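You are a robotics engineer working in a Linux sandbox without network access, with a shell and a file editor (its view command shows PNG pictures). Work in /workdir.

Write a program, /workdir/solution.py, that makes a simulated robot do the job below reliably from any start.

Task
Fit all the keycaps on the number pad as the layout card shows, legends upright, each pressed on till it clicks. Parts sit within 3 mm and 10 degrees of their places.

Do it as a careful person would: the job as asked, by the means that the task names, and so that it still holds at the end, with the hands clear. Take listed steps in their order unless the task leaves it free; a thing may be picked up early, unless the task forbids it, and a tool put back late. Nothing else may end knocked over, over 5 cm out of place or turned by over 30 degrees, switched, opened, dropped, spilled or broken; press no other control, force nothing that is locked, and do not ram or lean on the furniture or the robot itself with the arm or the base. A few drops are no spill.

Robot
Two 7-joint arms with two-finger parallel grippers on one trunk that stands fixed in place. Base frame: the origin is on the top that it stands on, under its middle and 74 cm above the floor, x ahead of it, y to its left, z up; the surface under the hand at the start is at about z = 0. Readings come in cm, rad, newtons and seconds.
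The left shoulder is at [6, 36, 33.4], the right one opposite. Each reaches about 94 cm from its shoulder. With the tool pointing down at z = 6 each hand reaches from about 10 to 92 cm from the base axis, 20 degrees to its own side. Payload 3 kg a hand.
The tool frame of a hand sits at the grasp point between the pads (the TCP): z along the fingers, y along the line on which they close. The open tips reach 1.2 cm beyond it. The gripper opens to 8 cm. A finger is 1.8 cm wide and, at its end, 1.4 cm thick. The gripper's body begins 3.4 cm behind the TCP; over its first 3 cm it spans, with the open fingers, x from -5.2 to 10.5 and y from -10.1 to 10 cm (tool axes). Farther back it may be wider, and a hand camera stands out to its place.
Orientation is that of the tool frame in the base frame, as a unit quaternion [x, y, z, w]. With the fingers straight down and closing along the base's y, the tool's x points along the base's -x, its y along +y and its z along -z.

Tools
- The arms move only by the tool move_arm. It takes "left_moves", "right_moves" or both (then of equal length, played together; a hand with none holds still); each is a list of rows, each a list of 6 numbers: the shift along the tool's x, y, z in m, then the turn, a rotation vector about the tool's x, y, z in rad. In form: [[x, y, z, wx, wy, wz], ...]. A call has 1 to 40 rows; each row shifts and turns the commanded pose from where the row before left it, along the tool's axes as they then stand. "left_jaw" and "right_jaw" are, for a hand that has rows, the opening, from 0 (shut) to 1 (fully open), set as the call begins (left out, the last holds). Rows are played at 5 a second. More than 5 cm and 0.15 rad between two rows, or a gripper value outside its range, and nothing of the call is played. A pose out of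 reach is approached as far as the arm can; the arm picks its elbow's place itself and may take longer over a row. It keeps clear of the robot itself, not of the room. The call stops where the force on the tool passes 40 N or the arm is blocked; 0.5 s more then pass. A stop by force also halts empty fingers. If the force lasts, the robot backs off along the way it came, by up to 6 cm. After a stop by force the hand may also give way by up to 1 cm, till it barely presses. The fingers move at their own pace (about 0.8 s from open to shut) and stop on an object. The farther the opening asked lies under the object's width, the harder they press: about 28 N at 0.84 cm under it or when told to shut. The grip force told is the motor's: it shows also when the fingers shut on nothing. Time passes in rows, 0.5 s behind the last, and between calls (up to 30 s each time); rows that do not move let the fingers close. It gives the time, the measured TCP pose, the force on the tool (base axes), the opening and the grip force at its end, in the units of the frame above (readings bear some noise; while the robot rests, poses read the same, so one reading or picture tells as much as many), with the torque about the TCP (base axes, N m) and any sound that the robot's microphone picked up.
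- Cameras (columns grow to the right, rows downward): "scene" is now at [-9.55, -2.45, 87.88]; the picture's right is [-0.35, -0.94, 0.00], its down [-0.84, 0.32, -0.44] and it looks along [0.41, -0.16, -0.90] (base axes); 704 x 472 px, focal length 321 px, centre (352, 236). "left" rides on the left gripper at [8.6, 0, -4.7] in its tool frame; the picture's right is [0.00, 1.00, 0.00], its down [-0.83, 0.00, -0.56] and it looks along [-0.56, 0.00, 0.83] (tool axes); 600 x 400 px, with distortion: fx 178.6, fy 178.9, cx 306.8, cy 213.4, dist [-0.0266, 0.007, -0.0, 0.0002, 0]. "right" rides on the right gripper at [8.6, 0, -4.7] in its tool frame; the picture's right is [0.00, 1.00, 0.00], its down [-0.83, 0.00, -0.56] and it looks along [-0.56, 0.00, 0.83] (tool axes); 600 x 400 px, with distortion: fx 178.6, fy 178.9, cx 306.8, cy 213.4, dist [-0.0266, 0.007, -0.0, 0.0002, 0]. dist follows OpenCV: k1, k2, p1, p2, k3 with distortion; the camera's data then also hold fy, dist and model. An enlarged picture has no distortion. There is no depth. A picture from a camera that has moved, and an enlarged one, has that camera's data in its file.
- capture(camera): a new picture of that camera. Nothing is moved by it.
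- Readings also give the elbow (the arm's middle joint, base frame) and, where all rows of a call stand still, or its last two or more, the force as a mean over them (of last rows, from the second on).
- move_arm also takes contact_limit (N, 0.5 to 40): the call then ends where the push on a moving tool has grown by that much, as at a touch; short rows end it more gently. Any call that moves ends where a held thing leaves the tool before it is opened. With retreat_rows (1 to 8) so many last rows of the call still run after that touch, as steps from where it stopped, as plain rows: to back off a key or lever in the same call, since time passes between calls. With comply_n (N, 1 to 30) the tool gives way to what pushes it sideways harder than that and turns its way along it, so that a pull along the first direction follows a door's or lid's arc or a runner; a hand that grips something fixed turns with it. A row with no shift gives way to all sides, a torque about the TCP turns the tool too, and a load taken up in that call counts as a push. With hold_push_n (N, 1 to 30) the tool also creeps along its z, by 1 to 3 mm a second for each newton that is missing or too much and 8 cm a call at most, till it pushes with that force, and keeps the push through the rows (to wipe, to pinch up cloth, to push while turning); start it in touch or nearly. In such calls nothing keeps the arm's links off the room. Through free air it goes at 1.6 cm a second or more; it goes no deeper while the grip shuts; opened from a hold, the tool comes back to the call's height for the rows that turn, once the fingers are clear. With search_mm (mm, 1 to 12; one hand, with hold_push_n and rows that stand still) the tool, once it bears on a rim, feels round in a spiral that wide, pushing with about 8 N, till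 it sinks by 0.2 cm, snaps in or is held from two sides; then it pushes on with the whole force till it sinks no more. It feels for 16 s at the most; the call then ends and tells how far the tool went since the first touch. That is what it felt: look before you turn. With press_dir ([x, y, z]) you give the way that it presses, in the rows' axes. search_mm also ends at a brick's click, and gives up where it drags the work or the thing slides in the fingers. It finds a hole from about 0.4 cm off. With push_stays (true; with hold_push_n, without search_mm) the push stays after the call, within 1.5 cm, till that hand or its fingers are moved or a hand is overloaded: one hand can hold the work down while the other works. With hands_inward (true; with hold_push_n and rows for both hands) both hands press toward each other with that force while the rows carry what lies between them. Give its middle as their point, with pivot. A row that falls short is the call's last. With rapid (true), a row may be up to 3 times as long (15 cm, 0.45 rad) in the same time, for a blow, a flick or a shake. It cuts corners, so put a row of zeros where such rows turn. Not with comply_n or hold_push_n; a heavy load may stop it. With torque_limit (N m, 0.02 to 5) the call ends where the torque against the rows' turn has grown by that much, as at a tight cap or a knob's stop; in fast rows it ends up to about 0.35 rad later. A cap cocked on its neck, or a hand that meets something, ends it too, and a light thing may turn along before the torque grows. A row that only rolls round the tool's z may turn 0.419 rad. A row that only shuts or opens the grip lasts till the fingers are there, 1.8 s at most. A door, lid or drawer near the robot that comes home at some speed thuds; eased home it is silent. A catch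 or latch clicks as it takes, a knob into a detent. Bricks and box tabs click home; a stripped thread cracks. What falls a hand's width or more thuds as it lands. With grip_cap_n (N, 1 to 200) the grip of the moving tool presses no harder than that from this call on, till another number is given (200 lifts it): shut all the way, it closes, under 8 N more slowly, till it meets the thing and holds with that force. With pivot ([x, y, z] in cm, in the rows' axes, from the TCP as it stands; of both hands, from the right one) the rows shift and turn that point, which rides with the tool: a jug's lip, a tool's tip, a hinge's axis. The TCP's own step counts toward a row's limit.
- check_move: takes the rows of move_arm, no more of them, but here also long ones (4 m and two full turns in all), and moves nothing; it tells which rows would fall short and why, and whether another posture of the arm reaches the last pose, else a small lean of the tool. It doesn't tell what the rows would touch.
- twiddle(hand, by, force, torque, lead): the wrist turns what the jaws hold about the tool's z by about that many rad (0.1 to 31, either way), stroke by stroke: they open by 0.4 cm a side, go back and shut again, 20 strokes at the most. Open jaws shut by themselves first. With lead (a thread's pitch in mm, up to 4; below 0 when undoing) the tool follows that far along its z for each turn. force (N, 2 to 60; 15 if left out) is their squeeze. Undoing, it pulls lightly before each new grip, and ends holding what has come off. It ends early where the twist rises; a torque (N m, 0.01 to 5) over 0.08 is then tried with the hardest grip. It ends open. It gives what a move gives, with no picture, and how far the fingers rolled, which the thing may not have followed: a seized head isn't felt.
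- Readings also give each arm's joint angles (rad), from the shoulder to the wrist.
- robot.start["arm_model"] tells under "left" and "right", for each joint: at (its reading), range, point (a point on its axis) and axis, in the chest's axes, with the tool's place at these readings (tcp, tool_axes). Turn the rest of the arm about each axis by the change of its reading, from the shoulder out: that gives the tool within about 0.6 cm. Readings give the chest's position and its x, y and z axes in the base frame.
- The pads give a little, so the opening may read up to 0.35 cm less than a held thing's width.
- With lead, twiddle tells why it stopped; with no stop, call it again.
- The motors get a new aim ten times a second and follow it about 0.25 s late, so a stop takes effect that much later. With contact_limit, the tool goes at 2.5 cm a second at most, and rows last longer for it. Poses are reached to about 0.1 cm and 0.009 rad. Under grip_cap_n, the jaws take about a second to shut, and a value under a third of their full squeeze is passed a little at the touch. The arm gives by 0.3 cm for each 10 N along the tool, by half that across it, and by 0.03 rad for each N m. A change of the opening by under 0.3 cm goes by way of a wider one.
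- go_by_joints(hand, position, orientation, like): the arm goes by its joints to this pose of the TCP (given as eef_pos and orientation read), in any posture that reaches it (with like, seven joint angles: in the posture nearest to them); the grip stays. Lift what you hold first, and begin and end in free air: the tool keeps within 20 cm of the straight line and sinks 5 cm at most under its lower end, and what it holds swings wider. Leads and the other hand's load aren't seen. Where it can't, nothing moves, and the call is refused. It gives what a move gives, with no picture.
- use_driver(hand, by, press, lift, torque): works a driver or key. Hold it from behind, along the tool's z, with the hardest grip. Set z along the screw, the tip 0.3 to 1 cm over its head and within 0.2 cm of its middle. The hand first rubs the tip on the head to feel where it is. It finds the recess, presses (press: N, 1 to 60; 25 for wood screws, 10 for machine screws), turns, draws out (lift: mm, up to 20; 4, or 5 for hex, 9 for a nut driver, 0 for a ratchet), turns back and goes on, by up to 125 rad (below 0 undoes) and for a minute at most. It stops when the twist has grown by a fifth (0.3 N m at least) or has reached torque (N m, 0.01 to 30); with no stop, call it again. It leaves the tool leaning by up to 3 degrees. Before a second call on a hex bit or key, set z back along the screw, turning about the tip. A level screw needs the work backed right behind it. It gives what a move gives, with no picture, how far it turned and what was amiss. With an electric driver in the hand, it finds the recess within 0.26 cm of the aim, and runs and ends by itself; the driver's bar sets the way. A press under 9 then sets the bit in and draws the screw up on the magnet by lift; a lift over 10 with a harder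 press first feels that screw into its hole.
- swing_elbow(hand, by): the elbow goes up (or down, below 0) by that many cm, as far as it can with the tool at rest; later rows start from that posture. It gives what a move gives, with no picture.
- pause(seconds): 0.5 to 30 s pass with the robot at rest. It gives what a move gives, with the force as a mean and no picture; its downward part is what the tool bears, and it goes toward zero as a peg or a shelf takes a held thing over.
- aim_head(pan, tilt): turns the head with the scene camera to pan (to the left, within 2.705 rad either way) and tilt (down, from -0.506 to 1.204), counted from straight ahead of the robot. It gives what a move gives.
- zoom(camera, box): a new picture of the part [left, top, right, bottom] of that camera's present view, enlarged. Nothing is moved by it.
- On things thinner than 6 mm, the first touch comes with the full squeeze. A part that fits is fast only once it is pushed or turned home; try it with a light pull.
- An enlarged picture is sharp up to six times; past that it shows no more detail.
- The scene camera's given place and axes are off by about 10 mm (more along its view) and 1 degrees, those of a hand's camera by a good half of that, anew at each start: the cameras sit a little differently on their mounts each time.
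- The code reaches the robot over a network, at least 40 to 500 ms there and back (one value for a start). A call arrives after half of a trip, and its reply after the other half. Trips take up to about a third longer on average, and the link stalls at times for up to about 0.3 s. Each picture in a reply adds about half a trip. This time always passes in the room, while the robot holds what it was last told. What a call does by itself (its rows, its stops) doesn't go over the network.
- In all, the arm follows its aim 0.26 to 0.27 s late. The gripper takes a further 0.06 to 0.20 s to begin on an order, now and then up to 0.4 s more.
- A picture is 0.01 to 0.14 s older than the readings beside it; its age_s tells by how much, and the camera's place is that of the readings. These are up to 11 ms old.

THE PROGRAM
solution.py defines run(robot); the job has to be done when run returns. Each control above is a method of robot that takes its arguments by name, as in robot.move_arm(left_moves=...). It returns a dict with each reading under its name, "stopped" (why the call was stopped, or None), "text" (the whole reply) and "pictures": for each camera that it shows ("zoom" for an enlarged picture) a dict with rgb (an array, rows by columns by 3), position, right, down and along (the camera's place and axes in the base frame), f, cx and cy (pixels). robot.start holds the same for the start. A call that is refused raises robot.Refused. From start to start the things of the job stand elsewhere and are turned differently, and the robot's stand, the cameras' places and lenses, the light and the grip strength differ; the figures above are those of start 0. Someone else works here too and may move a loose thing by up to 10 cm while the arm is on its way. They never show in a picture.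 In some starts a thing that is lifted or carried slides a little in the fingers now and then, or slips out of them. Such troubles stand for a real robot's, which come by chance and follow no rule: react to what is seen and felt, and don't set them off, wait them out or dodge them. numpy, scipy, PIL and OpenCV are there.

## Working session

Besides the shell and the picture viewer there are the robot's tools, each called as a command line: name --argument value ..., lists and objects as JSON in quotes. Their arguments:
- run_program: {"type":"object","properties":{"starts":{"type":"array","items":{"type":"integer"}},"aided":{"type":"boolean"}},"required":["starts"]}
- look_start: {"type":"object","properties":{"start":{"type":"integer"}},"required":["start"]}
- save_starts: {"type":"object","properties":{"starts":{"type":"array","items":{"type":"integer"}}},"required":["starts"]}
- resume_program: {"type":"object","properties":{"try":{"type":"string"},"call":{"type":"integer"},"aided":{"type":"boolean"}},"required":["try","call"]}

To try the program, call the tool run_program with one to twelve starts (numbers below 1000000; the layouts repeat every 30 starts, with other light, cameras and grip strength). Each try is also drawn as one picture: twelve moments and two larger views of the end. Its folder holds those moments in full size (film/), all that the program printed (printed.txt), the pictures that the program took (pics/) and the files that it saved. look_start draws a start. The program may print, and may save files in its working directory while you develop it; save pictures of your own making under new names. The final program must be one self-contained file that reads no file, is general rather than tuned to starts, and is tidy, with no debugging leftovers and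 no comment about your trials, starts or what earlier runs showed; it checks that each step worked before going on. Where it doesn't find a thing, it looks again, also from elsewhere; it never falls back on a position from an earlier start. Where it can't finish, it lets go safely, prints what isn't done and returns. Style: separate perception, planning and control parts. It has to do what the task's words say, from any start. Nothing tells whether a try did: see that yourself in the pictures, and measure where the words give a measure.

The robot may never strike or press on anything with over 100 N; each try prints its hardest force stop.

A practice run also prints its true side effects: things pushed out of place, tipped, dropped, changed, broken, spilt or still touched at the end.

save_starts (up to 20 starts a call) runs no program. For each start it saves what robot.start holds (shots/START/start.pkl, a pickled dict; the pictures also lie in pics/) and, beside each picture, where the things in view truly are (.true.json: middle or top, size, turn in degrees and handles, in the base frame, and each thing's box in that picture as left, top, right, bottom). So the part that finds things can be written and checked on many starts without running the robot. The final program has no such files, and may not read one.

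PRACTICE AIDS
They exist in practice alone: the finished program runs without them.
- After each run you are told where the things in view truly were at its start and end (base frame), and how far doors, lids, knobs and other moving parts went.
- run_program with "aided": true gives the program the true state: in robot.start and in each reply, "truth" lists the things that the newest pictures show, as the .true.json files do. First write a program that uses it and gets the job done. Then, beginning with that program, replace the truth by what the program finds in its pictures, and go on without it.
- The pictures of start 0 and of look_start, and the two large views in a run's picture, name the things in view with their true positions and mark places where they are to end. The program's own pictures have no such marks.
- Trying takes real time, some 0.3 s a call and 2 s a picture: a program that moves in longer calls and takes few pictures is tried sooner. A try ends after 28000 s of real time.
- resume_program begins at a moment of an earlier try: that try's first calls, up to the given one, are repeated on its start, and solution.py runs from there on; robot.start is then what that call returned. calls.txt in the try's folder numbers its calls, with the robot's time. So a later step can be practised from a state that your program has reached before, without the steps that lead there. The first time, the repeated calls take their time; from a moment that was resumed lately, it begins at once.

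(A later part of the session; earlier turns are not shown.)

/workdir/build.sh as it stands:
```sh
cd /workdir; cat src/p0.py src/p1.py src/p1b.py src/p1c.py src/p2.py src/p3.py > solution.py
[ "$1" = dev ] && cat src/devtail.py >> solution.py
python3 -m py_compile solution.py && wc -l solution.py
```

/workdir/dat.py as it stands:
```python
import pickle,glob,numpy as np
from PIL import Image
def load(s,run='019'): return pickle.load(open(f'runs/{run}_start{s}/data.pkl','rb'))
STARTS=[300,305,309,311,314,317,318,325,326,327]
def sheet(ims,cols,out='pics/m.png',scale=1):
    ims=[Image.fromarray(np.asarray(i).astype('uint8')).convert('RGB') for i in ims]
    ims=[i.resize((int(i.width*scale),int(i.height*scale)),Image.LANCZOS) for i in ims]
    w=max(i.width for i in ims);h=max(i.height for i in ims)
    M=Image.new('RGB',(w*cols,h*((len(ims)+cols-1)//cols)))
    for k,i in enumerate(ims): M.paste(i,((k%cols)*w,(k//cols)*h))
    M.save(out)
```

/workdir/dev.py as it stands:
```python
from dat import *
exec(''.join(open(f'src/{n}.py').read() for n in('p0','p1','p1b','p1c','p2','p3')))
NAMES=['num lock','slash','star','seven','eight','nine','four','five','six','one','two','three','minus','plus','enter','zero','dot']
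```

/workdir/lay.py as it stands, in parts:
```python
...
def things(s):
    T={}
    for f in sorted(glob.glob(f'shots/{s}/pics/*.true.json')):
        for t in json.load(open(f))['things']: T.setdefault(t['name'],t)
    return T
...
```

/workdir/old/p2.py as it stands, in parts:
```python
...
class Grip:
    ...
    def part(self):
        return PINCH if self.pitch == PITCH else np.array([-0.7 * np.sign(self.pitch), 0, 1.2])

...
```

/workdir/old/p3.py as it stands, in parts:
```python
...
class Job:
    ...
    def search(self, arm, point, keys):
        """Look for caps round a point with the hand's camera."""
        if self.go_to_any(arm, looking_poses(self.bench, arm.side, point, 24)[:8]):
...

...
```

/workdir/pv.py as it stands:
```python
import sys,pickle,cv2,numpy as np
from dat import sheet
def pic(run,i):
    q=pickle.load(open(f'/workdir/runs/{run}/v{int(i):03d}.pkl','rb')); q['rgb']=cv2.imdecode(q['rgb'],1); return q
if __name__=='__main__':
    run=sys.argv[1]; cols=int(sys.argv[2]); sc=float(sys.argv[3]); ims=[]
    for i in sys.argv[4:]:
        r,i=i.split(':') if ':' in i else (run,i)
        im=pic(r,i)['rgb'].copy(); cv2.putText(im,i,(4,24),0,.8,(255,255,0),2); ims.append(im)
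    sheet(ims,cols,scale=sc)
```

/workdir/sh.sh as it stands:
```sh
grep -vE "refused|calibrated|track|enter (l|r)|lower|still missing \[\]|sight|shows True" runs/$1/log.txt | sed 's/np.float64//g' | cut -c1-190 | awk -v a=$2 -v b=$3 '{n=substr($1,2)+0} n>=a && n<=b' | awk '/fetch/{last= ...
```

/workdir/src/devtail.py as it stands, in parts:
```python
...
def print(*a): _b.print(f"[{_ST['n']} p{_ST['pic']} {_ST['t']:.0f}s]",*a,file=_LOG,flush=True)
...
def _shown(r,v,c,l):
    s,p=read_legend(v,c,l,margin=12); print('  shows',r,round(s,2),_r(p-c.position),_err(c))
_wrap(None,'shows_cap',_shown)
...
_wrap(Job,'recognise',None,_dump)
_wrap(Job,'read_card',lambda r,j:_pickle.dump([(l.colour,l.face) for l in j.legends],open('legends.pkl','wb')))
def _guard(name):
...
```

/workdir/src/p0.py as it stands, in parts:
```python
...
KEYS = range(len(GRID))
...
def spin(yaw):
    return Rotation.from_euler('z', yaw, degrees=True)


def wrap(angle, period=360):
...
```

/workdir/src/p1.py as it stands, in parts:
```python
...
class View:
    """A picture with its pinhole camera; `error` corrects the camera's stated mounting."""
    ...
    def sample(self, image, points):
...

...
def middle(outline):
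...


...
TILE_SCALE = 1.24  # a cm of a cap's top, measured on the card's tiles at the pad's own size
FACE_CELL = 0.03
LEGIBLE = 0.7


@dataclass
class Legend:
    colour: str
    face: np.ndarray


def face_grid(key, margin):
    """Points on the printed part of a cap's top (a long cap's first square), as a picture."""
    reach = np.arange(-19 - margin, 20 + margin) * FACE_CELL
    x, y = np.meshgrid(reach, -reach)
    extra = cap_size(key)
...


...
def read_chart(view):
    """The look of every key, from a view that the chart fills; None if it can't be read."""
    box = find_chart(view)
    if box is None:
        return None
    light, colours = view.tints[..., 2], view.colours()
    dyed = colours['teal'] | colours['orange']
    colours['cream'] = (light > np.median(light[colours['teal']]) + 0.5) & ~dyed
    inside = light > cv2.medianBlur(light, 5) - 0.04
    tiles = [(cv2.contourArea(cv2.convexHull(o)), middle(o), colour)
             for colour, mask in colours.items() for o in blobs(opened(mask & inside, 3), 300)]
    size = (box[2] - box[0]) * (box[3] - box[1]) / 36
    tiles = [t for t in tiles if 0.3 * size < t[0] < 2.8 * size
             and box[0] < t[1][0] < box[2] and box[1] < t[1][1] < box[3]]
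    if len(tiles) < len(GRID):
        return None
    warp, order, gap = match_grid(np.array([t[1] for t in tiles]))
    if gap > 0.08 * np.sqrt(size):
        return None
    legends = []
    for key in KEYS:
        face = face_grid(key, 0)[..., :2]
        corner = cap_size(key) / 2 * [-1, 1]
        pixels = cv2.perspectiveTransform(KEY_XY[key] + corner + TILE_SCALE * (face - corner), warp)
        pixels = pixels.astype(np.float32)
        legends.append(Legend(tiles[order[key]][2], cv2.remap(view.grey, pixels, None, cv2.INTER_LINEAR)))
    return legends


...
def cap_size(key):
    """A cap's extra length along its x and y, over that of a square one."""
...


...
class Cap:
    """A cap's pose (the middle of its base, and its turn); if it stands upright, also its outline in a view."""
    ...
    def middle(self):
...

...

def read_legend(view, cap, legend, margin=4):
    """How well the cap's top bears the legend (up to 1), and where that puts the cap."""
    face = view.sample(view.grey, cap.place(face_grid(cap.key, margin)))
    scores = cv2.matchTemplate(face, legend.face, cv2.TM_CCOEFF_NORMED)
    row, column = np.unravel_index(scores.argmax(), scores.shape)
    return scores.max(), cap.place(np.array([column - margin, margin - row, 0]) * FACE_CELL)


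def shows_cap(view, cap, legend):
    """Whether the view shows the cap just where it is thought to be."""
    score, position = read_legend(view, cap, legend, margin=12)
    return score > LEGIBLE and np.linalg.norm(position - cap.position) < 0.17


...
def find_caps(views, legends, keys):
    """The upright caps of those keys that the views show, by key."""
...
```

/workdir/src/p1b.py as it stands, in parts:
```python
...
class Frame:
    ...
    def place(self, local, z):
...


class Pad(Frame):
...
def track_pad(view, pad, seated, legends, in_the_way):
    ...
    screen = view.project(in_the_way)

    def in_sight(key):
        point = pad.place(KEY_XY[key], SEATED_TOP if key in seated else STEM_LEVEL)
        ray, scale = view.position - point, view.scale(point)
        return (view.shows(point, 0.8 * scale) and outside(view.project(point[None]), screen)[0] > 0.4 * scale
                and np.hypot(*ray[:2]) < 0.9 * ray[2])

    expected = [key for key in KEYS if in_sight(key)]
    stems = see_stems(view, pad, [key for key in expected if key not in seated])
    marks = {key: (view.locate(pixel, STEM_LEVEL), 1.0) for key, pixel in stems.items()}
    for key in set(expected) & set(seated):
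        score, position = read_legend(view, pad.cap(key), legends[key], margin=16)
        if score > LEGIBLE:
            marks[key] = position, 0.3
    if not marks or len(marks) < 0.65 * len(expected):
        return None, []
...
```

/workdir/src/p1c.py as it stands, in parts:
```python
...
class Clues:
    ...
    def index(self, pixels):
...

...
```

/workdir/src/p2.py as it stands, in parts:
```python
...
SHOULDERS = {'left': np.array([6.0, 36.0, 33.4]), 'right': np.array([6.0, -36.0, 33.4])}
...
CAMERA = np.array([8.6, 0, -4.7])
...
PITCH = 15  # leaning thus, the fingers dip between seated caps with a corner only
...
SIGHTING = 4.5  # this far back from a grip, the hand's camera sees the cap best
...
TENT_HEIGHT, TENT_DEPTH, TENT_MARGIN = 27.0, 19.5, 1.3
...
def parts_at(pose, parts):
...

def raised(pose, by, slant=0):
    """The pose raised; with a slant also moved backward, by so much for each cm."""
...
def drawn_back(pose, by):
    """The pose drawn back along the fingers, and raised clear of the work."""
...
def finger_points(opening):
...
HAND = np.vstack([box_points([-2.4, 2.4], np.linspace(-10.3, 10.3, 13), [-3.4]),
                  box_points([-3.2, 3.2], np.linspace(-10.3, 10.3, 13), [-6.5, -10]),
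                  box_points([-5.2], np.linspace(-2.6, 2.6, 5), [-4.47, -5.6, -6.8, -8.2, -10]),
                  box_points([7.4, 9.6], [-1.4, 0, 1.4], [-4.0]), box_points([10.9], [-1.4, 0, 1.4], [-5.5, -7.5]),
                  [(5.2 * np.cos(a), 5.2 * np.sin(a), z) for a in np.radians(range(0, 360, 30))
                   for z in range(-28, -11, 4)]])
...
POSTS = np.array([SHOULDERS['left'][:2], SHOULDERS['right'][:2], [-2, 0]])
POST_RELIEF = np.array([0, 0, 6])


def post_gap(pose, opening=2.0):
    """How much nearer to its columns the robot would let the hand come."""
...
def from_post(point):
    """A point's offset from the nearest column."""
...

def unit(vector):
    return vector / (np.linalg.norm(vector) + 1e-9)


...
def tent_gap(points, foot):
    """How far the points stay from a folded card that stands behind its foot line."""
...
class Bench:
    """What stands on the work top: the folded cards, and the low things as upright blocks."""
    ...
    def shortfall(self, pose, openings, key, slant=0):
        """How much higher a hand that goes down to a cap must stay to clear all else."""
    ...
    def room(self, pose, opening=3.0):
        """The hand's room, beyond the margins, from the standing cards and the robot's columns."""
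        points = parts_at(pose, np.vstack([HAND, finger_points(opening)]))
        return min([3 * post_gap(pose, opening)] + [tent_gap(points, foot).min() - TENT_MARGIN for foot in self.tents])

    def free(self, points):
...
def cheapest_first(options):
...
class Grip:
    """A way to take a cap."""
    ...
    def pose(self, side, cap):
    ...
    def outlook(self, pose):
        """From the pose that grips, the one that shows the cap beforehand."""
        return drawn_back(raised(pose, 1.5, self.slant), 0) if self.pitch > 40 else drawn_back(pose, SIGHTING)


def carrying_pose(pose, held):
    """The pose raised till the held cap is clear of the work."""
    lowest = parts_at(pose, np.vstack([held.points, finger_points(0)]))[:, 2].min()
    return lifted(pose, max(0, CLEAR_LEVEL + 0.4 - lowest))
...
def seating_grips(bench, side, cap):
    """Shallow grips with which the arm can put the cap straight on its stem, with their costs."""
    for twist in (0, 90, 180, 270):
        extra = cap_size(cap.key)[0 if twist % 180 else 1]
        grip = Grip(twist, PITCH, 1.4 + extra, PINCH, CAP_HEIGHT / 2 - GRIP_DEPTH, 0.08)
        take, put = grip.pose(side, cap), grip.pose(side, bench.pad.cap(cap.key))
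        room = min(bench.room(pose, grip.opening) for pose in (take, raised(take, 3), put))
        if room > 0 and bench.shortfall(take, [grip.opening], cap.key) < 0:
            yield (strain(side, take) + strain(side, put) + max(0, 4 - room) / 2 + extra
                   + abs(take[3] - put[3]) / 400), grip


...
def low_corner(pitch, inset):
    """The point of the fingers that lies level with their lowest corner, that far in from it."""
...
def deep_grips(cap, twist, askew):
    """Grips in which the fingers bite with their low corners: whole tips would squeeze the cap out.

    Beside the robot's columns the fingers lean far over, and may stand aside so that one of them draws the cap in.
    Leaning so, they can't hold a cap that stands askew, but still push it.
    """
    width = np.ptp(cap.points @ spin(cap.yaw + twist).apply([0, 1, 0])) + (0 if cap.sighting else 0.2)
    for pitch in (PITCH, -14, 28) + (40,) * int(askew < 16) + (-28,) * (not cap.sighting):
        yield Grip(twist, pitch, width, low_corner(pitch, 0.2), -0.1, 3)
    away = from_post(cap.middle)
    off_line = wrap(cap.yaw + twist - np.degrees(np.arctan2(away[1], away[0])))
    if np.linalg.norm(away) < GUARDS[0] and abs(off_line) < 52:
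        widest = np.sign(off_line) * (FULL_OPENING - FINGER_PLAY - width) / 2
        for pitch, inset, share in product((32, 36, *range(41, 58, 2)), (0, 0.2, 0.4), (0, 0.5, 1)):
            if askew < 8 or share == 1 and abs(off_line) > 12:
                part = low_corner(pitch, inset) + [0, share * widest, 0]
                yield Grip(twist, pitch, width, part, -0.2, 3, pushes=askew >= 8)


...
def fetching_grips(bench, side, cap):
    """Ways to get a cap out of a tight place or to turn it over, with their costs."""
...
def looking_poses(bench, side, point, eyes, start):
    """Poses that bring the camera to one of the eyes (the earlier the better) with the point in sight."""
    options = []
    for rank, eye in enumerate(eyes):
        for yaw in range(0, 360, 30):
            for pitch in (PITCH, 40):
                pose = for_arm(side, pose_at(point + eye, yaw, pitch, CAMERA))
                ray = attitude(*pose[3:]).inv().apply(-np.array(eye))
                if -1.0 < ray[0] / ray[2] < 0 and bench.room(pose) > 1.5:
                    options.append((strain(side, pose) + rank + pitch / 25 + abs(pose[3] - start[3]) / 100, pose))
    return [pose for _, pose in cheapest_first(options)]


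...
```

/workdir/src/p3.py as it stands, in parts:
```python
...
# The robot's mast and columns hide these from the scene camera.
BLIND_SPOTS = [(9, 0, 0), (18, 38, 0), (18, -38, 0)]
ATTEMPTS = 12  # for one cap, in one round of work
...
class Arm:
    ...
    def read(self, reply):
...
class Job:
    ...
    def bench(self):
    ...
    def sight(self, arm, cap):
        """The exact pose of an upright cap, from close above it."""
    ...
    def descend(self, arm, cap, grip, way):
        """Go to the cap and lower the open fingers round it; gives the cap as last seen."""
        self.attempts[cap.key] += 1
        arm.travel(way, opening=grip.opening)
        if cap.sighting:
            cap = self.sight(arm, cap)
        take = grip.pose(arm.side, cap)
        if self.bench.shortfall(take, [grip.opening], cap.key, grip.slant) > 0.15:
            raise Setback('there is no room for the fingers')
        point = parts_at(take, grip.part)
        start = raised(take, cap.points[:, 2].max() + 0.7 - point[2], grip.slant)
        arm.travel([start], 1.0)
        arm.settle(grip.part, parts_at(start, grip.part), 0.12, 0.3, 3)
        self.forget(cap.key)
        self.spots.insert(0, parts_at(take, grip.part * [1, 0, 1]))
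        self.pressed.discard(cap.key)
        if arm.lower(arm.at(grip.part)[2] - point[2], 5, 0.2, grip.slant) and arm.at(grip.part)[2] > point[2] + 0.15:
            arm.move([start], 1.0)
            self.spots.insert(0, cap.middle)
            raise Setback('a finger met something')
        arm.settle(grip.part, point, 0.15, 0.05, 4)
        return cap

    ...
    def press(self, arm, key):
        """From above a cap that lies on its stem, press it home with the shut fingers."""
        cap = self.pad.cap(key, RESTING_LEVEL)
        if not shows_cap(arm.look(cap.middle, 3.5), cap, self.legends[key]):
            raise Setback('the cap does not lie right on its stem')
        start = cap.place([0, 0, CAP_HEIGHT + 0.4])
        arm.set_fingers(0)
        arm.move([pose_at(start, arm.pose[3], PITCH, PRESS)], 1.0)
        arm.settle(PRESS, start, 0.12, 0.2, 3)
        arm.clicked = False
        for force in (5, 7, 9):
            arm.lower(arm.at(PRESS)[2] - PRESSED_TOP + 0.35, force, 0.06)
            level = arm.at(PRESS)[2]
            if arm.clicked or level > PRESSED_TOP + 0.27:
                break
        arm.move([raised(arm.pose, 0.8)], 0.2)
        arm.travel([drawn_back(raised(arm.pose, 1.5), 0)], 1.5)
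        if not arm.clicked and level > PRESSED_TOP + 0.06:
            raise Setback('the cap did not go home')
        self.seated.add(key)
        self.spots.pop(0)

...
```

```bash
cd /workdir && python3 - <<'E'
def sub(f,a,b,n=1):
    s=open(f).read(); assert s.count(a)==n,(f,a,s.count(a)); open(f,'w').write(s.replace(a,b))
sub('src/p2.py',"""POST_RELIEF = np.array([0, 0, 6])
""","""POST_RELIEF = np.array([0, 0, 6])
BRACKET = np.array([[0, 0, 11.1], [7.6, 2.7, 1.5]])  # juts out from the mast: its middle and half its size
""")
sub('src/p2.py',"""def unit(vector):""","""def bracket_gap(points):
    beyond = abs(points - BRACKET[0]) - BRACKET[1]
    return np.linalg.norm(np.maximum(beyond, 0), axis=1) + np.minimum(beyond.max(1), 0)


def in_sight(pose, point):
    \"\"\"Whether the hand's camera looks past the mast's bracket to a point.\"\"\"
    return bracket_gap(np.linspace(parts_at(pose, CAMERA), point, 25)).min() > 0.7


def unit(vector):""")
sub('src/p2.py',"""        \"\"\"The hand's room, beyond the margins, from the standing cards and the robot's columns.\"\"\"
        points = parts_at(pose, np.vstack([HAND, finger_points(opening)]))
        return min([3 * post_gap(pose, opening)] + [tent_gap(points, foot).min() - TENT_MARGIN for foot in self.tents])
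""","""        \"\"\"The hand's room, beyond the margins, from the standing cards and the robot's fixed parts.\"\"\"
        points = parts_at(pose, np.vstack([HAND, finger_points(opening)]))
        return min(3 * post_gap(pose, opening), 2 * (bracket_gap(points).min() - 0.6),
                   *(tent_gap(points, foot).min() - TENT_MARGIN for foot in self.tents))
""")
sub('src/p2.py',"""        return drawn_back(raised(pose, 1.5, self.slant), 0) if self.pitch > 40 else drawn_back(pose, SIGHTING)
""","""        return drawn_back(raised(pose, 1.5, self.slant), 0) if self.pitch > 40 else drawn_back(pose, SIGHTING)

    def sights(self, side, cap):
        \"\"\"Whether the cap can be measured from there.\"\"\"
        return bool(cap.sighting) and self.pitch > -20 and in_sight(self.outlook(self.pose(side, cap)), cap.middle)
""")
sub('src/p2.py',"if room > 0 and bench.shortfall(take, [grip.opening], cap.key) < 0:","if room > 0 and bench.shortfall(take, [grip.opening], cap.key) < 0 and grip.sights(side, cap):")
sub('src/p2.py',"""    for pitch in (PITCH, -14, 28) + (40,) * int(askew < 16) + (-28,) * (not cap.sighting):
        yield Grip(twist, pitch, width, low_corner(pitch, 0.2), -0.1, 3)
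    away = from_post(cap.middle)
""","""    away = from_post(cap.middle)
    for pitch in (PITCH, -14, 28) + (40,) * int(askew < 16) + (-28,) * int(not cap.sighting or np.hypot(*away) < 12):
        yield Grip(twist, pitch, width, low_corner(pitch, 0.2), -0.1, 3)
""")
sub('src/p2.py',"if -1.0 < ray[0] / ray[2] < 0 and bench.room(pose) > 1.5:","if -1.0 < ray[0] / ray[2] < 0 and bench.room(pose) > 1.5 and in_sight(pose, point):")
sub('src/p3.py',"""        if cap.sighting:
            cap = self.sight(arm, cap)""","""        if grip.sights(arm.side, cap):
            cap = self.sight(arm, cap)""")
sub('src/p3.py',"BLIND_SPOTS = [(9, 0, 0),","BLIND_SPOTS = [(7, 0, 0),")
sub('src/p1b.py',"def in_sight(key):","def visible(key):")
sub('src/p1b.py',"if in_sight(key)]","if visible(key)]")
E
cat > v35.py <<'E'
from dev import *
import time
pad=Pad(27.4,-6.5,-90)
for xy,yaw in (((7.2,-2.4),-166),((7.2,-2.4),45),((7.5,0),0),((7.5,0),30),((8.6,-4.6),-140),((6.2,-6.5),-139),((5.9,7.2),-54),((7.8,6.3),149),((10.6,3.2),159),((9,0),20)):
    k=14 if xy==(5.9,7.2) else 8
    c=Cap(k,np.r_[xy,0.],spin(yaw),(1,1)); B=Bench([],[],[],pad,set(),{k:c})
    t=time.time(); o=cheapest_first([(cost,sd,g) for sd in SHOULDERS for cost,g in fetching_grips(B,sd,c)])
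    print(xy,len(cheapest_first([x for sd in SHOULDERS for x in seating_grips(B,sd,c)])),len(o),round(time.time()-t,1),[(round(float(cost),1),sd[0],round(wrap(c.yaw+g.twist)),g.twist%90,g.pitch,round(float(g.part[1]),1),g.slant,'P'*int(g.pushes),round(float(B.room(g.pose(sd,c),g.opening)),2),int(g.sights(sd,c))) for cost,sd,g in o[:5]])
E
python3 v35.py
```

```text
(7.2, -2.4) 0 76 5.7 [(5.9, 'r', 14, 0, 55, 2.7, 0, '', 0.87, 1), (5.9, 'r', 14, 0, 55, 2.7, 0, '', 0.77, 1), (5.9, 'r', 14, 0, 55, 2.7, 0, '', 0.67, 1), (6.1, 'r', 14, 0, 53, 2.7, 0, '', 0.94, 1), (6.1, 'r', 14, 0, 53, 2.7, 0, '', 0.84, 1)]
(7.2, -2.4) 0 70 5.9 [(7.9, 'r', 15, 60, 55, 2.4, 0, 'P', 0.21, 1), (7.9, 'r', 15, 60, 55, 2.4, 0, 'P', 0.11, 1), (7.9, 'l', 0, 45, 36, 2.3, 0, 'P', 0.05, 1), (8.1, 'r', 0, 45, 36, 2.3, 0, 'P', 0.05, 1), (8.2, 'r', 0, 45, 47, 2.3, 0, 'P', 0.05, 1)]
(7.5, 0) 0 0 7.0 []
(7.5, 0) 0 2 6.3 [(6.1, 'r', 45, 15, 36, 2.5, 0, 'P', -0.42, 0), (6.1, 'l', -45, 15, 36, -2.5, 0, 'P', -0.42, 0)]
(8.6, -4.6) 0 182 6.2 [(2.9, 'l', -65, 75, 55, -2.5, 0, 'P', 1.26, 1), (3.1, 'l', -65, 75, 53, -2.5, 0, 'P', 0.92, 1), (3.2, 'l', -65, 75, 55, -2.5, 0, 'P', 1.43, 1), (3.4, 'l', -65, 75, 57, -2.5, 0, 'P', 1.64, 1), (3.5, 'l', -65, 75, 53, -2.5, 0, 'P', 1.09, 1)]
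(6.2, -6.5) 0 153 6.9 [(1.2, 'l', -49, 0, 55, 0.0, 0, '', 1.9, 1), (1.6, 'l', -49, 0, 55, 0.0, 0, '', 2.2, 1), (1.7, 'l', -49, 0, 53, 0.0, 0, '', 1.29, 1), (1.9, 'l', -49, 0, 53, 0.0, 0, '', 1.6, 1), (2.0, 'l', -49, 0, 53, 0.0, 0, '', 1.9, 1)]
(5.9, 7.2) 0 206 5.0 [(0.4, 'r', 36, 0, 49, 0.0, 0, '', 2.05, 1), (0.5, 'r', 36, 0, 51, 0.0, 0, '', 2.52, 1), (0.7, 'r', 36, 0, 41, -1.3, 0, '', 2.37, 1), (0.7, 'r', 36, 0, 53, 0.0, 0, '', 2.99, 1), (0.7, 'r', 36, 0, 43, -1.3, 0, '', 2.82, 1)]
(7.8, 6.3) 0 199 5.0 [(1.5, 'r', 59, 0, 55, 0.0, 0, '', 1.71, 1), (1.6, 'r', 59, 0, 55, 0.0, 0, '', 2.1, 1), (1.8, 'r', 74, 15, 55, 2.5, 0, 'P', 2.35, 1), (1.9, 'r', 59, 0, 55, 1.3, 0, '', 1.74, 1), (2.1, 'r', 59, 0, 55, 1.3, 0, '', 2.13, 1)]
(10.6, 3.2) 0 319 5.5 [(0.6, 'l', -21, 0, 36, -1.3, 0, '', 2.29, 1), (0.8, 'l', -21, 0, 47, -1.3, 0, '', 2.07, 1), (0.9, 'l', -21, 0, 32, -1.3, 0, '', 1.9, 1), (1.0, 'l', -21, 0, 36, -2.7, 0, '', 2.98, 1), (1.0, 'l', -21, 0, 45, -1.3, 0, '', 1.86, 1)]
(9, 0) 0 54 5.6 [(4.4, 'r', 50, 30, 55, 2.4, 0, 'P', 0.81, 1), (4.4, 'r', 50, 30, 55, 2.4, 0, 'P', 1.06, 1), (4.4, 'r', 50, 30, 55, 2.4, 0, 'P', 1.32, 1), (4.7, 'r', 50, 30, 53, 2.4, 0, 'P', 0.29, 1), (4.7, 'r', 50, 30, 53, 2.4, 0, 'P', 0.54, 1)]
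```

```bash
cd /workdir && grep -h "shows False" runs/039_start*/log.txt; sh sh.sh 039_start3004 300 840 | grep -v "release\|held \[\|] seat" | cut -c1-170 | head -50; for s in 1 2 3 4 5 6 7 8 9 10 11 12; do python3 - $s <<'E'
import sys,re
L=open(f'/workdir/runs/039_start{3000+int(sys.argv[1])}/log.txt').read().splitlines(); o=[]
for l in L:
    m=re.search(r'\] (seat|finish) \w+ (\w+)',l)
    if m: k=m[2]
    m=re.search(r'shows \w+ ([\d.]+)',l)
    if m: o.append((float(m[1]),k))
print(sys.argv[1],sorted(o)[:4],sorted(o)[len(o)//2][0])
E
done
```

```text
[330 p57 504s]   shows False 0.7 [0.03, -0.03, 0.0] ('err', [-0.0, 0.07, -0.03], 3.9, 'tilt', 0)
[327 p53 465s]   shows False 0.67 [0.03, -0.03, 0.0] ('err', [-0.01, -0.03, -0.03], 3.8, 'tilt', 0)
[347 p59 493s]   shows False 0.68 [0.06, -0.06, 0.0] ('err', [-0.01, -0.03, -0.03], 3.8, 'tilt', 0)
[259 p67 389s]   shows False 0.68 [0.03, -0.0, 0.0] ('err', [-0.0, 0.01, -0.03], 0.9, 'tilt', 0)
[327 p53 465s]   shows False 0.67 [0.03, -0.03, 0.0] ('err', [-0.01, -0.03, -0.03], 3.8, 'tilt', 0)
[327 p53 465s] !! setback: the cap does not lie right on its stem
[329 p53 470s] inspect [31.2, 6.3, 3.0] ['num lock']
[344 p58 483s]   stray num lock 5 19998 0.467 ([31.27, 6.33, 2.87], 'tilt', 2, ('err', [0.07, -0.07, -0.13], -88.5, 'tilt', 0))
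[344 p58 483s] finish right num lock [31.3, 6.3, 2.9] 178 tilt 2 [31.19, 5.81, 7.43, 89.84, 15.0]
[347 p59 493s]   shows False 0.68 [0.06, -0.06, 0.0] ('err', [-0.01, -0.03, -0.03], 3.8, 'tilt', 0)
[347 p59 493s] !! setback: the cap does not lie right on its stem
[349 p59 498s] inspect [31.3, 6.3, 2.9] ['num lock']
[364 p64 510s]   stray num lock 5 19964 0.429 ([31.22, 6.35, 2.93], 'tilt', 2, ('err', [0.02, -0.05, -0.07], -179.0, 'tilt', 0))
[364 p64 510s] fetch right num lock [31.2, 6.3, 2.9] 87 tilt 2 (90, -14, 2.0, 0.17, [0.71, 0.0], 0, '') (1)
[381 p64 552s] inspect [16.1, -0.0, 0.8] ['num lock']
[532 p80 785s] inspect [8.5, -4.5, 0.8] ['star']
[545 p81 809s] fetch right star [8.5, -4.6, 0.6] -140 tilt 0 (180, 28, 1.8, -0.1, [-0.72, 0.0], 0, '') (1)
[564 p82 848s] inspect [16.1, -0.0, 0.6] ['star']
[598 p86 894s] inspect [10.2, 22.1, 0.8] ['three']
[601 p87 902s] fetch right three [10.2, 22.1, 0.6] -55 tilt 0 (300, 32, 2.38, -0.2, [-0.9, -2.36], 0, 'push') (1)
[613 p88 934s] inspect [12.3, 21.1, 0.4] ['three']
[616 p89 937s] fetch right three [11.5, 20.8, 0.6] -48 tilt 0 (180, -14, 1.8, -0.1, [0.71, 0.0], 0, '') (1)
[633 p90 976s] inspect [16.2, 0.1, 0.6] ['three']
[668 p94 1024s] inspect [40.3, -14.0, 0.8] ['plus']
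[671 p95 1027s] fetch right plus [40.6, -14.0, 0.6] 32 tilt 0 (345, -14, 3.99, -0.1, [0.71, 0.0], 0, '') (1)
[682 p96 1048s] !! STOP stopped in row 2 (right hand): the arm was blocked (arm near the robot's body); the comman
[682 p96 1048s] !! setback: the right arm was stopped in row 2 (right hand): the arm was blocked (arm near the robot's body); th
[686 p96 1053s] !! STOP stopped in row 2 (right hand): the arm was blocked (arm near the robot's body); the comman
[686 p96 1053s] !! setback: the right arm was stopped in row 2 (right hand): the arm was blocked (arm near the robot's body); th
[687 p96 1055s] !! STOP stopped in row 6 (right hand): the arm was blocked (arm near the robot's body); the comman
[691 p96 1065s] scan [16.1, -0.0, 0.0] ['plus']
[694 p97 1068s]   spots [[15.9, -0.1, 0.7], [27.4, 3.5, 2.3]]
[694 p97 1068s] inspect [15.9, -0.1, 0.7] ['plus']
[726 p101 1116s] inspect [14.9, -25.1, 0.8] ['minus']
[729 p102 1119s] fetch right minus [15.0, -25.3, 0.6] 14 tilt 0 (0, 47, 1.8, -0.2, [-0.9, 0.0], 0, '') (1)
[747 p103 1156s] inspect [16.0, 4.0, 0.6] ['minus']
[774 p107 1204s] inspect [40.7, 27.8, 0.8] ['enter']
[777 p108 1210s] fetch right enter [40.8, 27.9, 0.6] 135 tilt 0 (75, 40, 2.64, -0.1, [-0.75, 0.0], 0, '') (1)
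[794 p109 1245s] inspect [16.0, 4.0, 0.6] ['enter']
[832 p114 1298s]   pad Pad(x=27.147675595177923, y=3.59799351674505, yaw=-91.57159836213336) 16
[833 p114 1301s] Not done: the caps in row 1, column 1
[833 p114 1301s] real 1624
1 [(0.77, 'num'), (0.89, 'nine'), (0.89, 'zero'), (0.9, 'plus')] 0.96
2 [(0.7, 'num'), (0.72, 'num'), (0.85, 'nine'), (0.9, 'dot')] 0.93
3 [(0.89, 'num'), (0.9, 'one'), (0.93, 'minus'), (0.93, 'plus')] 0.96
4 [(0.67, 'num'), (0.68, 'num'), (0.78, 'dot'), (0.81, 'minus')] 0.94
5 [(0.77, 'nine'), (0.78, 'dot'), (0.82, 'num'), (0.83, 'minus')] 0.92
6 [(0.86, 'one'), (0.86, 'three'), (0.9, 'eight'), (0.9, 'minus')] 0.93
7 [(0.89, 'dot'), (0.89, 'num'), (0.91, 'enter'), (0.92, 'one')] 0.94
8 [(0.87, 'minus'), (0.9, 'plus'), (0.9, 'star'), (0.92, 'num')] 0.95
9 [(0.86, 'seven'), (0.89, 'three'), (0.91, 'enter'), (0.93, 'two')] 0.95
10 [(0.8, 'three'), (0.84, 'num'), (0.87, 'nine'), (0.9, 'minus')] 0.94
11 [(0.82, 'enter'), (0.83, 'nine'), (0.85, 'num'), (0.86, 'minus')] 0.91
12 [(0.68, 'minus'), (0.7, 'dot'), (0.75, 'minus'), (0.81, 'seven')] 0.93
```

```bash
cd /workdir && cat > v36.py <<'E'
from dev import *
from pv import pic
import glob,re,os
# collect (run, pic, key, Cap, View) for press pictures
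def cases(run):
    L=open(f'runs/{run}/log.txt').read().replace('np.float64','').splitlines(); errs=[]; out=[]
    leg=[Legend(*l) for l in pickle.load(open(f'runs/{run}/legends.pkl','rb'))]
    for l in L:
        m=re.search(r'calibrated \d+ (\[.*?\])',l)
        if m: errs.append(np.array(eval(m[1])))
        m=re.search(r'\] (seat|finish|fetch) (\w+) (\w+)',l)
        if m: side=m[2]; k=[n.split()[0] for n in NAMES].index(m[3])
        m=re.search(r'p(\d+) \d+s\]   (shows|sight) ',l)
        if m:
            q=pic(run,m[1]); t=[t for t in q['truth'] or [] if t['name']==NAMES[k]+' keycap']
            if t: out.append((run,m[2],int(m[1]),k,q,errs[side=='right'],t[0],leg))
    return out
if __name__=='__main__':
    ims=[]
    for run,ps in (('039_start3012',(67,)),('039_start3004',(53,)),('039_start3002',(57,)),('039_start3005',None),('039_start3003',None)):
        for _,kind,p,k,q,e,t,leg in cases(run):
            if kind=='shows' and (p in ps if ps else k in(5,12)):
                v=View(q,e); c=Cap(k,np.array(t['centre'])-[0,0,.6],spin(t['yaw']))
                s,pos=read_legend(v,c,leg[k],14); c.position=pos
                f=v.sample(v.grey,c.place(face_grid(k,0)))
                n=lambda a:cv2.resize(np.uint8(255*(a-a.min())/np.ptp(a)),(180,180),interpolation=cv2.INTER_NEAREST)
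                im=np.dstack([np.vstack([n(f),n(leg[k].face)])]*3); cv2.putText(im,f'{s:.2f}',(4,175),0,.6,(255,255,0),2); ims.append(im)
    sheet(ims,7,scale=1)
E
python3 v36.py
```

```text
(no output)
```

View /workdir/pics/m.png

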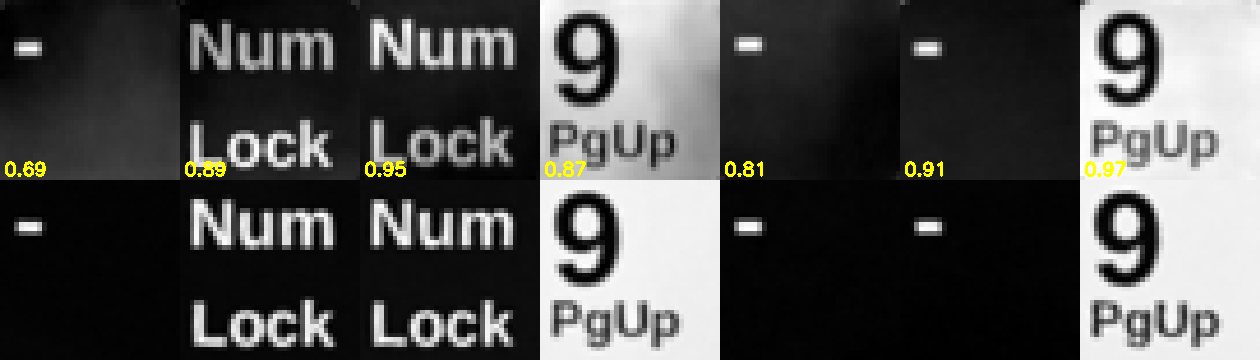

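```bash
cd /workdir && cat > v37.py <<'E'
from v36 import *
g=np.linspace(-1,1,39); X,Y=np.meshgrid(g,g)
def basis(n): return np.linalg.qr(np.array([(X**i*Y**j).ravel() for i in range(n+1) for j in range(n+1-i)]).T)[0].astype(np.float32)
B={n:basis(n) for n in (0,1,2,3)}
def ncc(face,t,n,blur=0):
    if blur: face,t=cv2.GaussianBlur(face,(0,0),blur),cv2.GaussianBlur(t,(0,0),blur)
    W=np.lib.stride_tricks.sliding_window_view(face-face.mean(),t.shape).reshape(-1,t.size); t=t.ravel(); t=t-B[n]@(t@B[n])
    return (W@t/np.linalg.norm(t)/np.sqrt((W**2).sum(1)-((W@B[n])**2).sum(1)+1e-3)).max()
var={'old':(0,0,(0,)),'p2':(2,0,(0,)),'p2b1':(2,1,(0,)),'p3b1':(3,1,(0,)),'p2r':(2,0,(-4,0,4)),'p2b.7r':(2,.7,(-4,0,4))}
R={v:[] for v in var}
for run in sorted(glob.glob('runs/039_start*')):
    for _,kind,p,k,q,e,t,leg in cases(run[5:]):
        if kind!='shows': continue
        v=View(q,e); c=Cap(k,np.array(t['centre'])-[0,0,.6],spin(round(t['yaw']/90)*90 if abs(wrap(t['yaw'],90))<4.5 and '3005' not in run and '3007' not in run else t['yaw']))
        c.position=read_legend(v,c,leg[k],14)[1]
        for name,(n,b,rots) in var.items():
            def sc(j,qq): return max(ncc(v.sample(v.grey,replace(c,key=j,turn=spin(c.yaw+90*qq+r)).place(face_grid(j,4))),leg[j].face,n,b) for r in rots)
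            alike=[j for j in KEYS if leg[j].colour==leg[k].colour and np.array_equal(cap_size(j),cap_size(k))]
            w=max((sc(j,qq),j,qq) for j in alike for qq in (range(4) if not cap_size(k).any() else (0,2)) if (j,qq)!=(k,0))
            R[name].append((sc(k,0),w[0],NAMES[k],NAMES[w[1]],w[2]))
for name,r in R.items():
    print(name,len(r),'true',[(round(float(x[0]),2),x[2]) for x in sorted(r)[:4]],'med',round(float(np.median([x[0] for x in r])),2),'\n   wrong',[(round(float(x[1]),2),*x[2:]) for x in sorted(r,key=lambda x:-x[1])[:3]],'margin',[(round(float(x[0]-x[1]),2),*x[2:]) for x in sorted(r,key=lambda x:x[0]-x[1])[:3]])
E
time python3 v37.py
```

```text
old 190 true [(0.67, 'num lock'), (0.7, 'num lock'), (0.71, 'num lock'), (0.71, 'minus')] med 0.93 
   wrong [(0.89, 'six', 'five', 0), (0.88, 'six', 'five', 0), (0.88, 'six', 'eight', 0)] margin [(0.06, 'six', 'five', 0), (0.07, 'six', 'five', 0), (0.07, 'six', 'five', 0)]
p2 190 true [(0.67, 'num lock'), (0.69, 'num lock'), (0.69, 'num lock'), (0.7, 'num lock')] med 0.95 
   wrong [(0.86, 'six', 'eight', 0), (0.86, 'six', 'five', 0), (0.86, 'six', 'five', 0)] margin [(0.08, 'six', 'five', 0), (0.09, 'six', 'five', 0), (0.09, 'six', 'five', 0)]
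p2b1 190 true [(0.88, 'num lock'), (0.89, 'num lock'), (0.89, 'num lock'), (0.89, 'num lock')] med 0.97 
   wrong [(0.9, 'six', 'eight', 0), (0.9, 'six', 'eight', 0), (0.9, 'six', 'eight', 0)] margin [(0.07, 'eight', 'six', 0), (0.07, 'six', 'eight', 0), (0.07, 'six', 'five', 0)]
p3b1 190 true [(0.88, 'num lock'), (0.88, 'num lock'), (0.89, 'num lock'), (0.89, 'num lock')] med 0.97 
   wrong [(0.87, 'six', 'eight', 0), (0.86, 'six', 'five', 0), (0.86, 'six', 'eight', 0)] margin [(0.09, 'six', 'five', 0), (0.09, 'six', 'five', 0), (0.1, 'six', 'five', 0)]
p2r 190 true [(0.87, 'num lock'), (0.87, 'num lock'), (0.88, 'one'), (0.89, 'seven')] med 0.96 
   wrong [(0.87, 'six', 'eight', 0), (0.86, 'eight', 'six', 0), (0.86, 'six', 'eight', 0)] margin [(0.1, 'six', 'five', 0), (0.1, 'eight', 'six', 0), (0.11, 'six', 'eight', 0)]
p2b.7r 190 true [(0.92, 'num lock'), (0.93, 'num lock'), (0.93, 'plus'), (0.93, 'dot')] med 0.97 
   wrong [(0.89, 'eight', 'six', 0), (0.89, 'six', 'eight', 0), (0.89, 'six', 'eight', 0)] margin [(0.08, 'six', 'five', 0), (0.09, 'eight', 'six', 0), (0.09, 'eight', 'six', 0)]
real	2m5.361s
user	2m33.156s
sys	0m0.642s
```

```bash
cd /workdir && python3 - <<'E'
def sub(f,a,b,n=1):
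    s=open(f).read(); assert s.count(a)==n,(f,a,s.count(a)); open(f,'w').write(s.replace(a,b))
sub('src/p1.py','''def read_legend(view, cap, legend, margin=4):
    """How well the cap's top bears the legend (up to 1), and where that puts the cap."""
    face = view.sample(view.grey, cap.place(face_grid(cap.key, margin)))
    scores = cv2.matchTemplate(face, legend.face, cv2.TM_CCOEFF_NORMED)
    row, column = np.unravel_index(scores.argmax(), scores.shape)
    return scores.max(), cap.place(np.array([column - margin, margin - row, 0]) * FACE_CELL)


def shows_cap(view, cap, legend):
    """Whether the view shows the cap just where it is thought to be."""
    score, position = read_legend(view, cap, legend, margin=12)
    return score > LEGIBLE and np.linalg.norm(position - cap.position) < 0.17
''','''def read_legend(view, cap, legend, margin=4):
    """How well the cap's top bears the legend (up to 1), and where that puts the cap."""
    scores = prints(view.sample(view.grey, cap.place(face_grid(cap.key, margin)))) @ legend.print
    row, column = divmod(scores.argmax(), 2 * margin + 1)
    return scores.max(), cap.place(np.array([column - margin, margin - row, 0]) * FACE_CELL)


def shows_cap(view, cap, legends):
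    """Whether the view shows that very cap, just where it is thought to be."""
    score, position = read_legend(view, cap, legends[cap.key], margin=12)
    rival = max(read_legend(view, replace(cap, position=position), legend)[0] for legend in legends)
    return score > max(LEGIBLE, rival - 0.03) and np.linalg.norm(position - cap.position) < 0.17
''')
sub('src/p1.py','''FACE_CELL = 0.03
LEGIBLE = 0.7


@dataclass
class Legend:
    colour: str
    face: np.ndarray


def face_grid(key, margin):
    """Points on the printed part of a cap's top (a long cap's first square), as a picture."""
    reach = np.arange(-19 - margin, 20 + margin) * FACE_CELL
''','''FACE_CELL, FACE_CELLS = 0.03, np.arange(-19, 20)
SHADING = np.linalg.qr(np.transpose([np.outer(FACE_CELLS ** i, FACE_CELLS ** j).ravel()
                                     for i in range(4) for j in range(4 - i)]))[0].astype(np.float32)
LEGIBLE = 0.72


@dataclass
class Legend:
    colour: str
    print: np.ndarray


def prints(picture):
    """Each piece of a picture that is as large as a cap's face, rid of shading, as a unit vector."""
    soft = cv2.GaussianBlur(picture - picture.mean(), (0, 0), 1.0)
    pieces = np.lib.stride_tricks.sliding_window_view(soft, [len(FACE_CELLS)] * 2).reshape(-1, len(SHADING))
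    pieces = pieces - pieces @ SHADING @ SHADING.T
    return pieces / (np.linalg.norm(pieces, axis=1, keepdims=True) + 1)


def face_grid(key, margin):
    """Points on the printed part of a cap's top (a long cap's first square), as a picture."""
    reach = np.arange(FACE_CELLS[0] - margin, FACE_CELLS[-1] + margin + 1) * FACE_CELL
''')
sub('src/p1.py','''        pixels = pixels.astype(np.float32)
        legends.append(Legend(tiles[order[key]][2], cv2.remap(view.grey, pixels, None, cv2.INTER_LINEAR)))
''','''        tile = cv2.remap(view.grey, pixels.astype(np.float32), None, cv2.INTER_LINEAR)
        legends.append(Legend(tiles[order[key]][2], prints(tile)[0]))
''')
sub('src/p3.py',"cap, self.legends[key]):","cap, self.legends):")
sub('src/devtail.py',"s,p=read_legend(v,c,l,margin=12)","s,p=read_legend(v,c,l[c.key],margin=12)")
sub('src/devtail.py',"(l.colour,l.face)","(l.colour,l.print)")
sub('v36.py',"leg=[Legend(*l) for l in pickle.load(open(f'runs/{run}/legends.pkl','rb'))]","leg=legs(run)")
sub('v36.py',"def cases(run):","def legs(run): return [Legend(c,prints(f)[0] if f.ndim==2 else f) for c,f in pickle.load(open(f'runs/{run}/legends.pkl','rb'))]\ndef cases(run):")
E
sed -i 's/\blegend\.print\b/legend.pattern/; s/    print: np.ndarray/    pattern: np.ndarray/; s/\bprints(/patterns(/g' src/p1.py v36.py; sed -i 's/l\.print)/l.pattern)/' src/devtail.py
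cat > v38.py <<'E'
from v36 import *
import time,lay
for run in sorted(glob.glob('runs/039_start*')):
    run=run[5:]; leg=legs(run); tiles=[View(pic(run,i)) for i in range(4,16)]
    t=time.time(); C=find_caps(tiles,leg,set(KEYS)); dt=time.time()-t
    T=lay.things(int(run[-4:])%30); sc=[]; bad=[]
    for k,c in C.items():
        sc.append((round(float(read_legend(c.sighting[0],c,leg[k])[0]),2),NAMES[k])); t=T.get(NAMES[k]+' keycap')
        if t and (np.linalg.norm(c.middle[:2]-t['centre'][:2])>4 or abs(wrap(c.yaw-t['yaw']))>10): bad.append(NAMES[k])
    sh=[]; si=[]
    for _,kind,p,k,q,e,t,_l in cases(run):
        v=View(q,e); c=Cap(k,np.array(t['centre'])-[0,0,.6],spin(t['yaw']))
        if kind=='shows':
            c.position=read_legend(v,c,leg[k],14)[1]; sh.append(shows_cap(v,c,leg))
        else:
            f=find_caps([v],leg,[k]).get(k); si.append((round(float(read_legend(v,f,leg[k])[0]),2) if f and abs(wrap(f.yaw-c.yaw))<5 else 0,NAMES[k],p))
    print(run,len(C),round(dt,1),sorted(sc)[:3],'bad',bad,'shows',int(sum(sh)),len(sh),'sight',sorted(si)[:2],flush=True)
E
python3 v38.py
```

```text
039_start3001 17 6.2 [(0.91, 'dot'), (0.91, 'plus'), (0.92, 'minus')] bad [] shows 15 15 sight [(0.93, 'plus', 30), (0.95, 'eight', 70)]
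039_start3002 17 6.3 [(0.89, 'dot'), (0.9, 'minus'), (0.91, 'num lock')] bad [] shows 18 18 sight [(0.92, 'dot', 43), (0.95, 'plus', 30)]
039_start3003 17 7.2 [(0.86, 'dot'), (0.89, 'minus'), (0.9, 'plus')] bad [] shows 16 16 sight [(0.92, 'dot', 57), (0.94, 'six', 66)]
039_start3004 17 5.9 [(0.89, 'dot'), (0.91, 'nine'), (0.91, 'seven')] bad [] shows 18 18 sight [(0.95, 'dot', 72), (0.95, 'minus', 103)]
039_start3005 17 5.6 [(0.79, 'dot'), (0.87, 'minus'), (0.89, 'one')] bad [] shows 15 15 sight [(0.94, 'plus', 30), (0.95, 'nine', 36)]
039_start3006 17 5.0 [(0.89, 'dot'), (0.92, 'five'), (0.92, 'nine')] bad [] shows 15 15 sight [(0.93, 'plus', 45), (0.94, 'six', 77)]
039_start3007 16 5.4 [(0.89, 'minus'), (0.91, 'nine'), (0.91, 'one')] bad [] shows 15 15 sight [(0.95, 'plus', 68), (0.95, 'three', 41)]
039_start3008 17 6.3 [(0.89, 'dot'), (0.9, 'minus'), (0.91, 'plus')] bad [] shows 15 15 sight [(0.93, 'enter', 79), (0.94, 'num lock', 85)]
039_start3009 17 6.6 [(0.77, 'dot'), (0.86, 'minus'), (0.86, 'six')] bad [] shows 15 15 sight [(0.95, 'plus', 74), (0.95, 'plus', 76)]
039_start3010 16 5.6 [(0.89, 'dot'), (0.89, 'plus'), (0.91, 'three')] bad [] shows 15 15 sight [(0.96, 'eight', 69), (0.96, 'enter', 75)]
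039_start3011 17 5.5 [(0.9, 'num lock'), (0.91, 'plus'), (0.92, 'dot')] bad [] shows 15 15 sight [(0.91, 'plus', 83), (0.92, 'three', 77)]
039_start3012 16 6.4 [(0.83, 'dot'), (0.88, 'minus'), (0.9, 'nine')] bad [] shows 18 18 sight [(0.91, 'dot', 56), (0.91, 'six', 237)]
```

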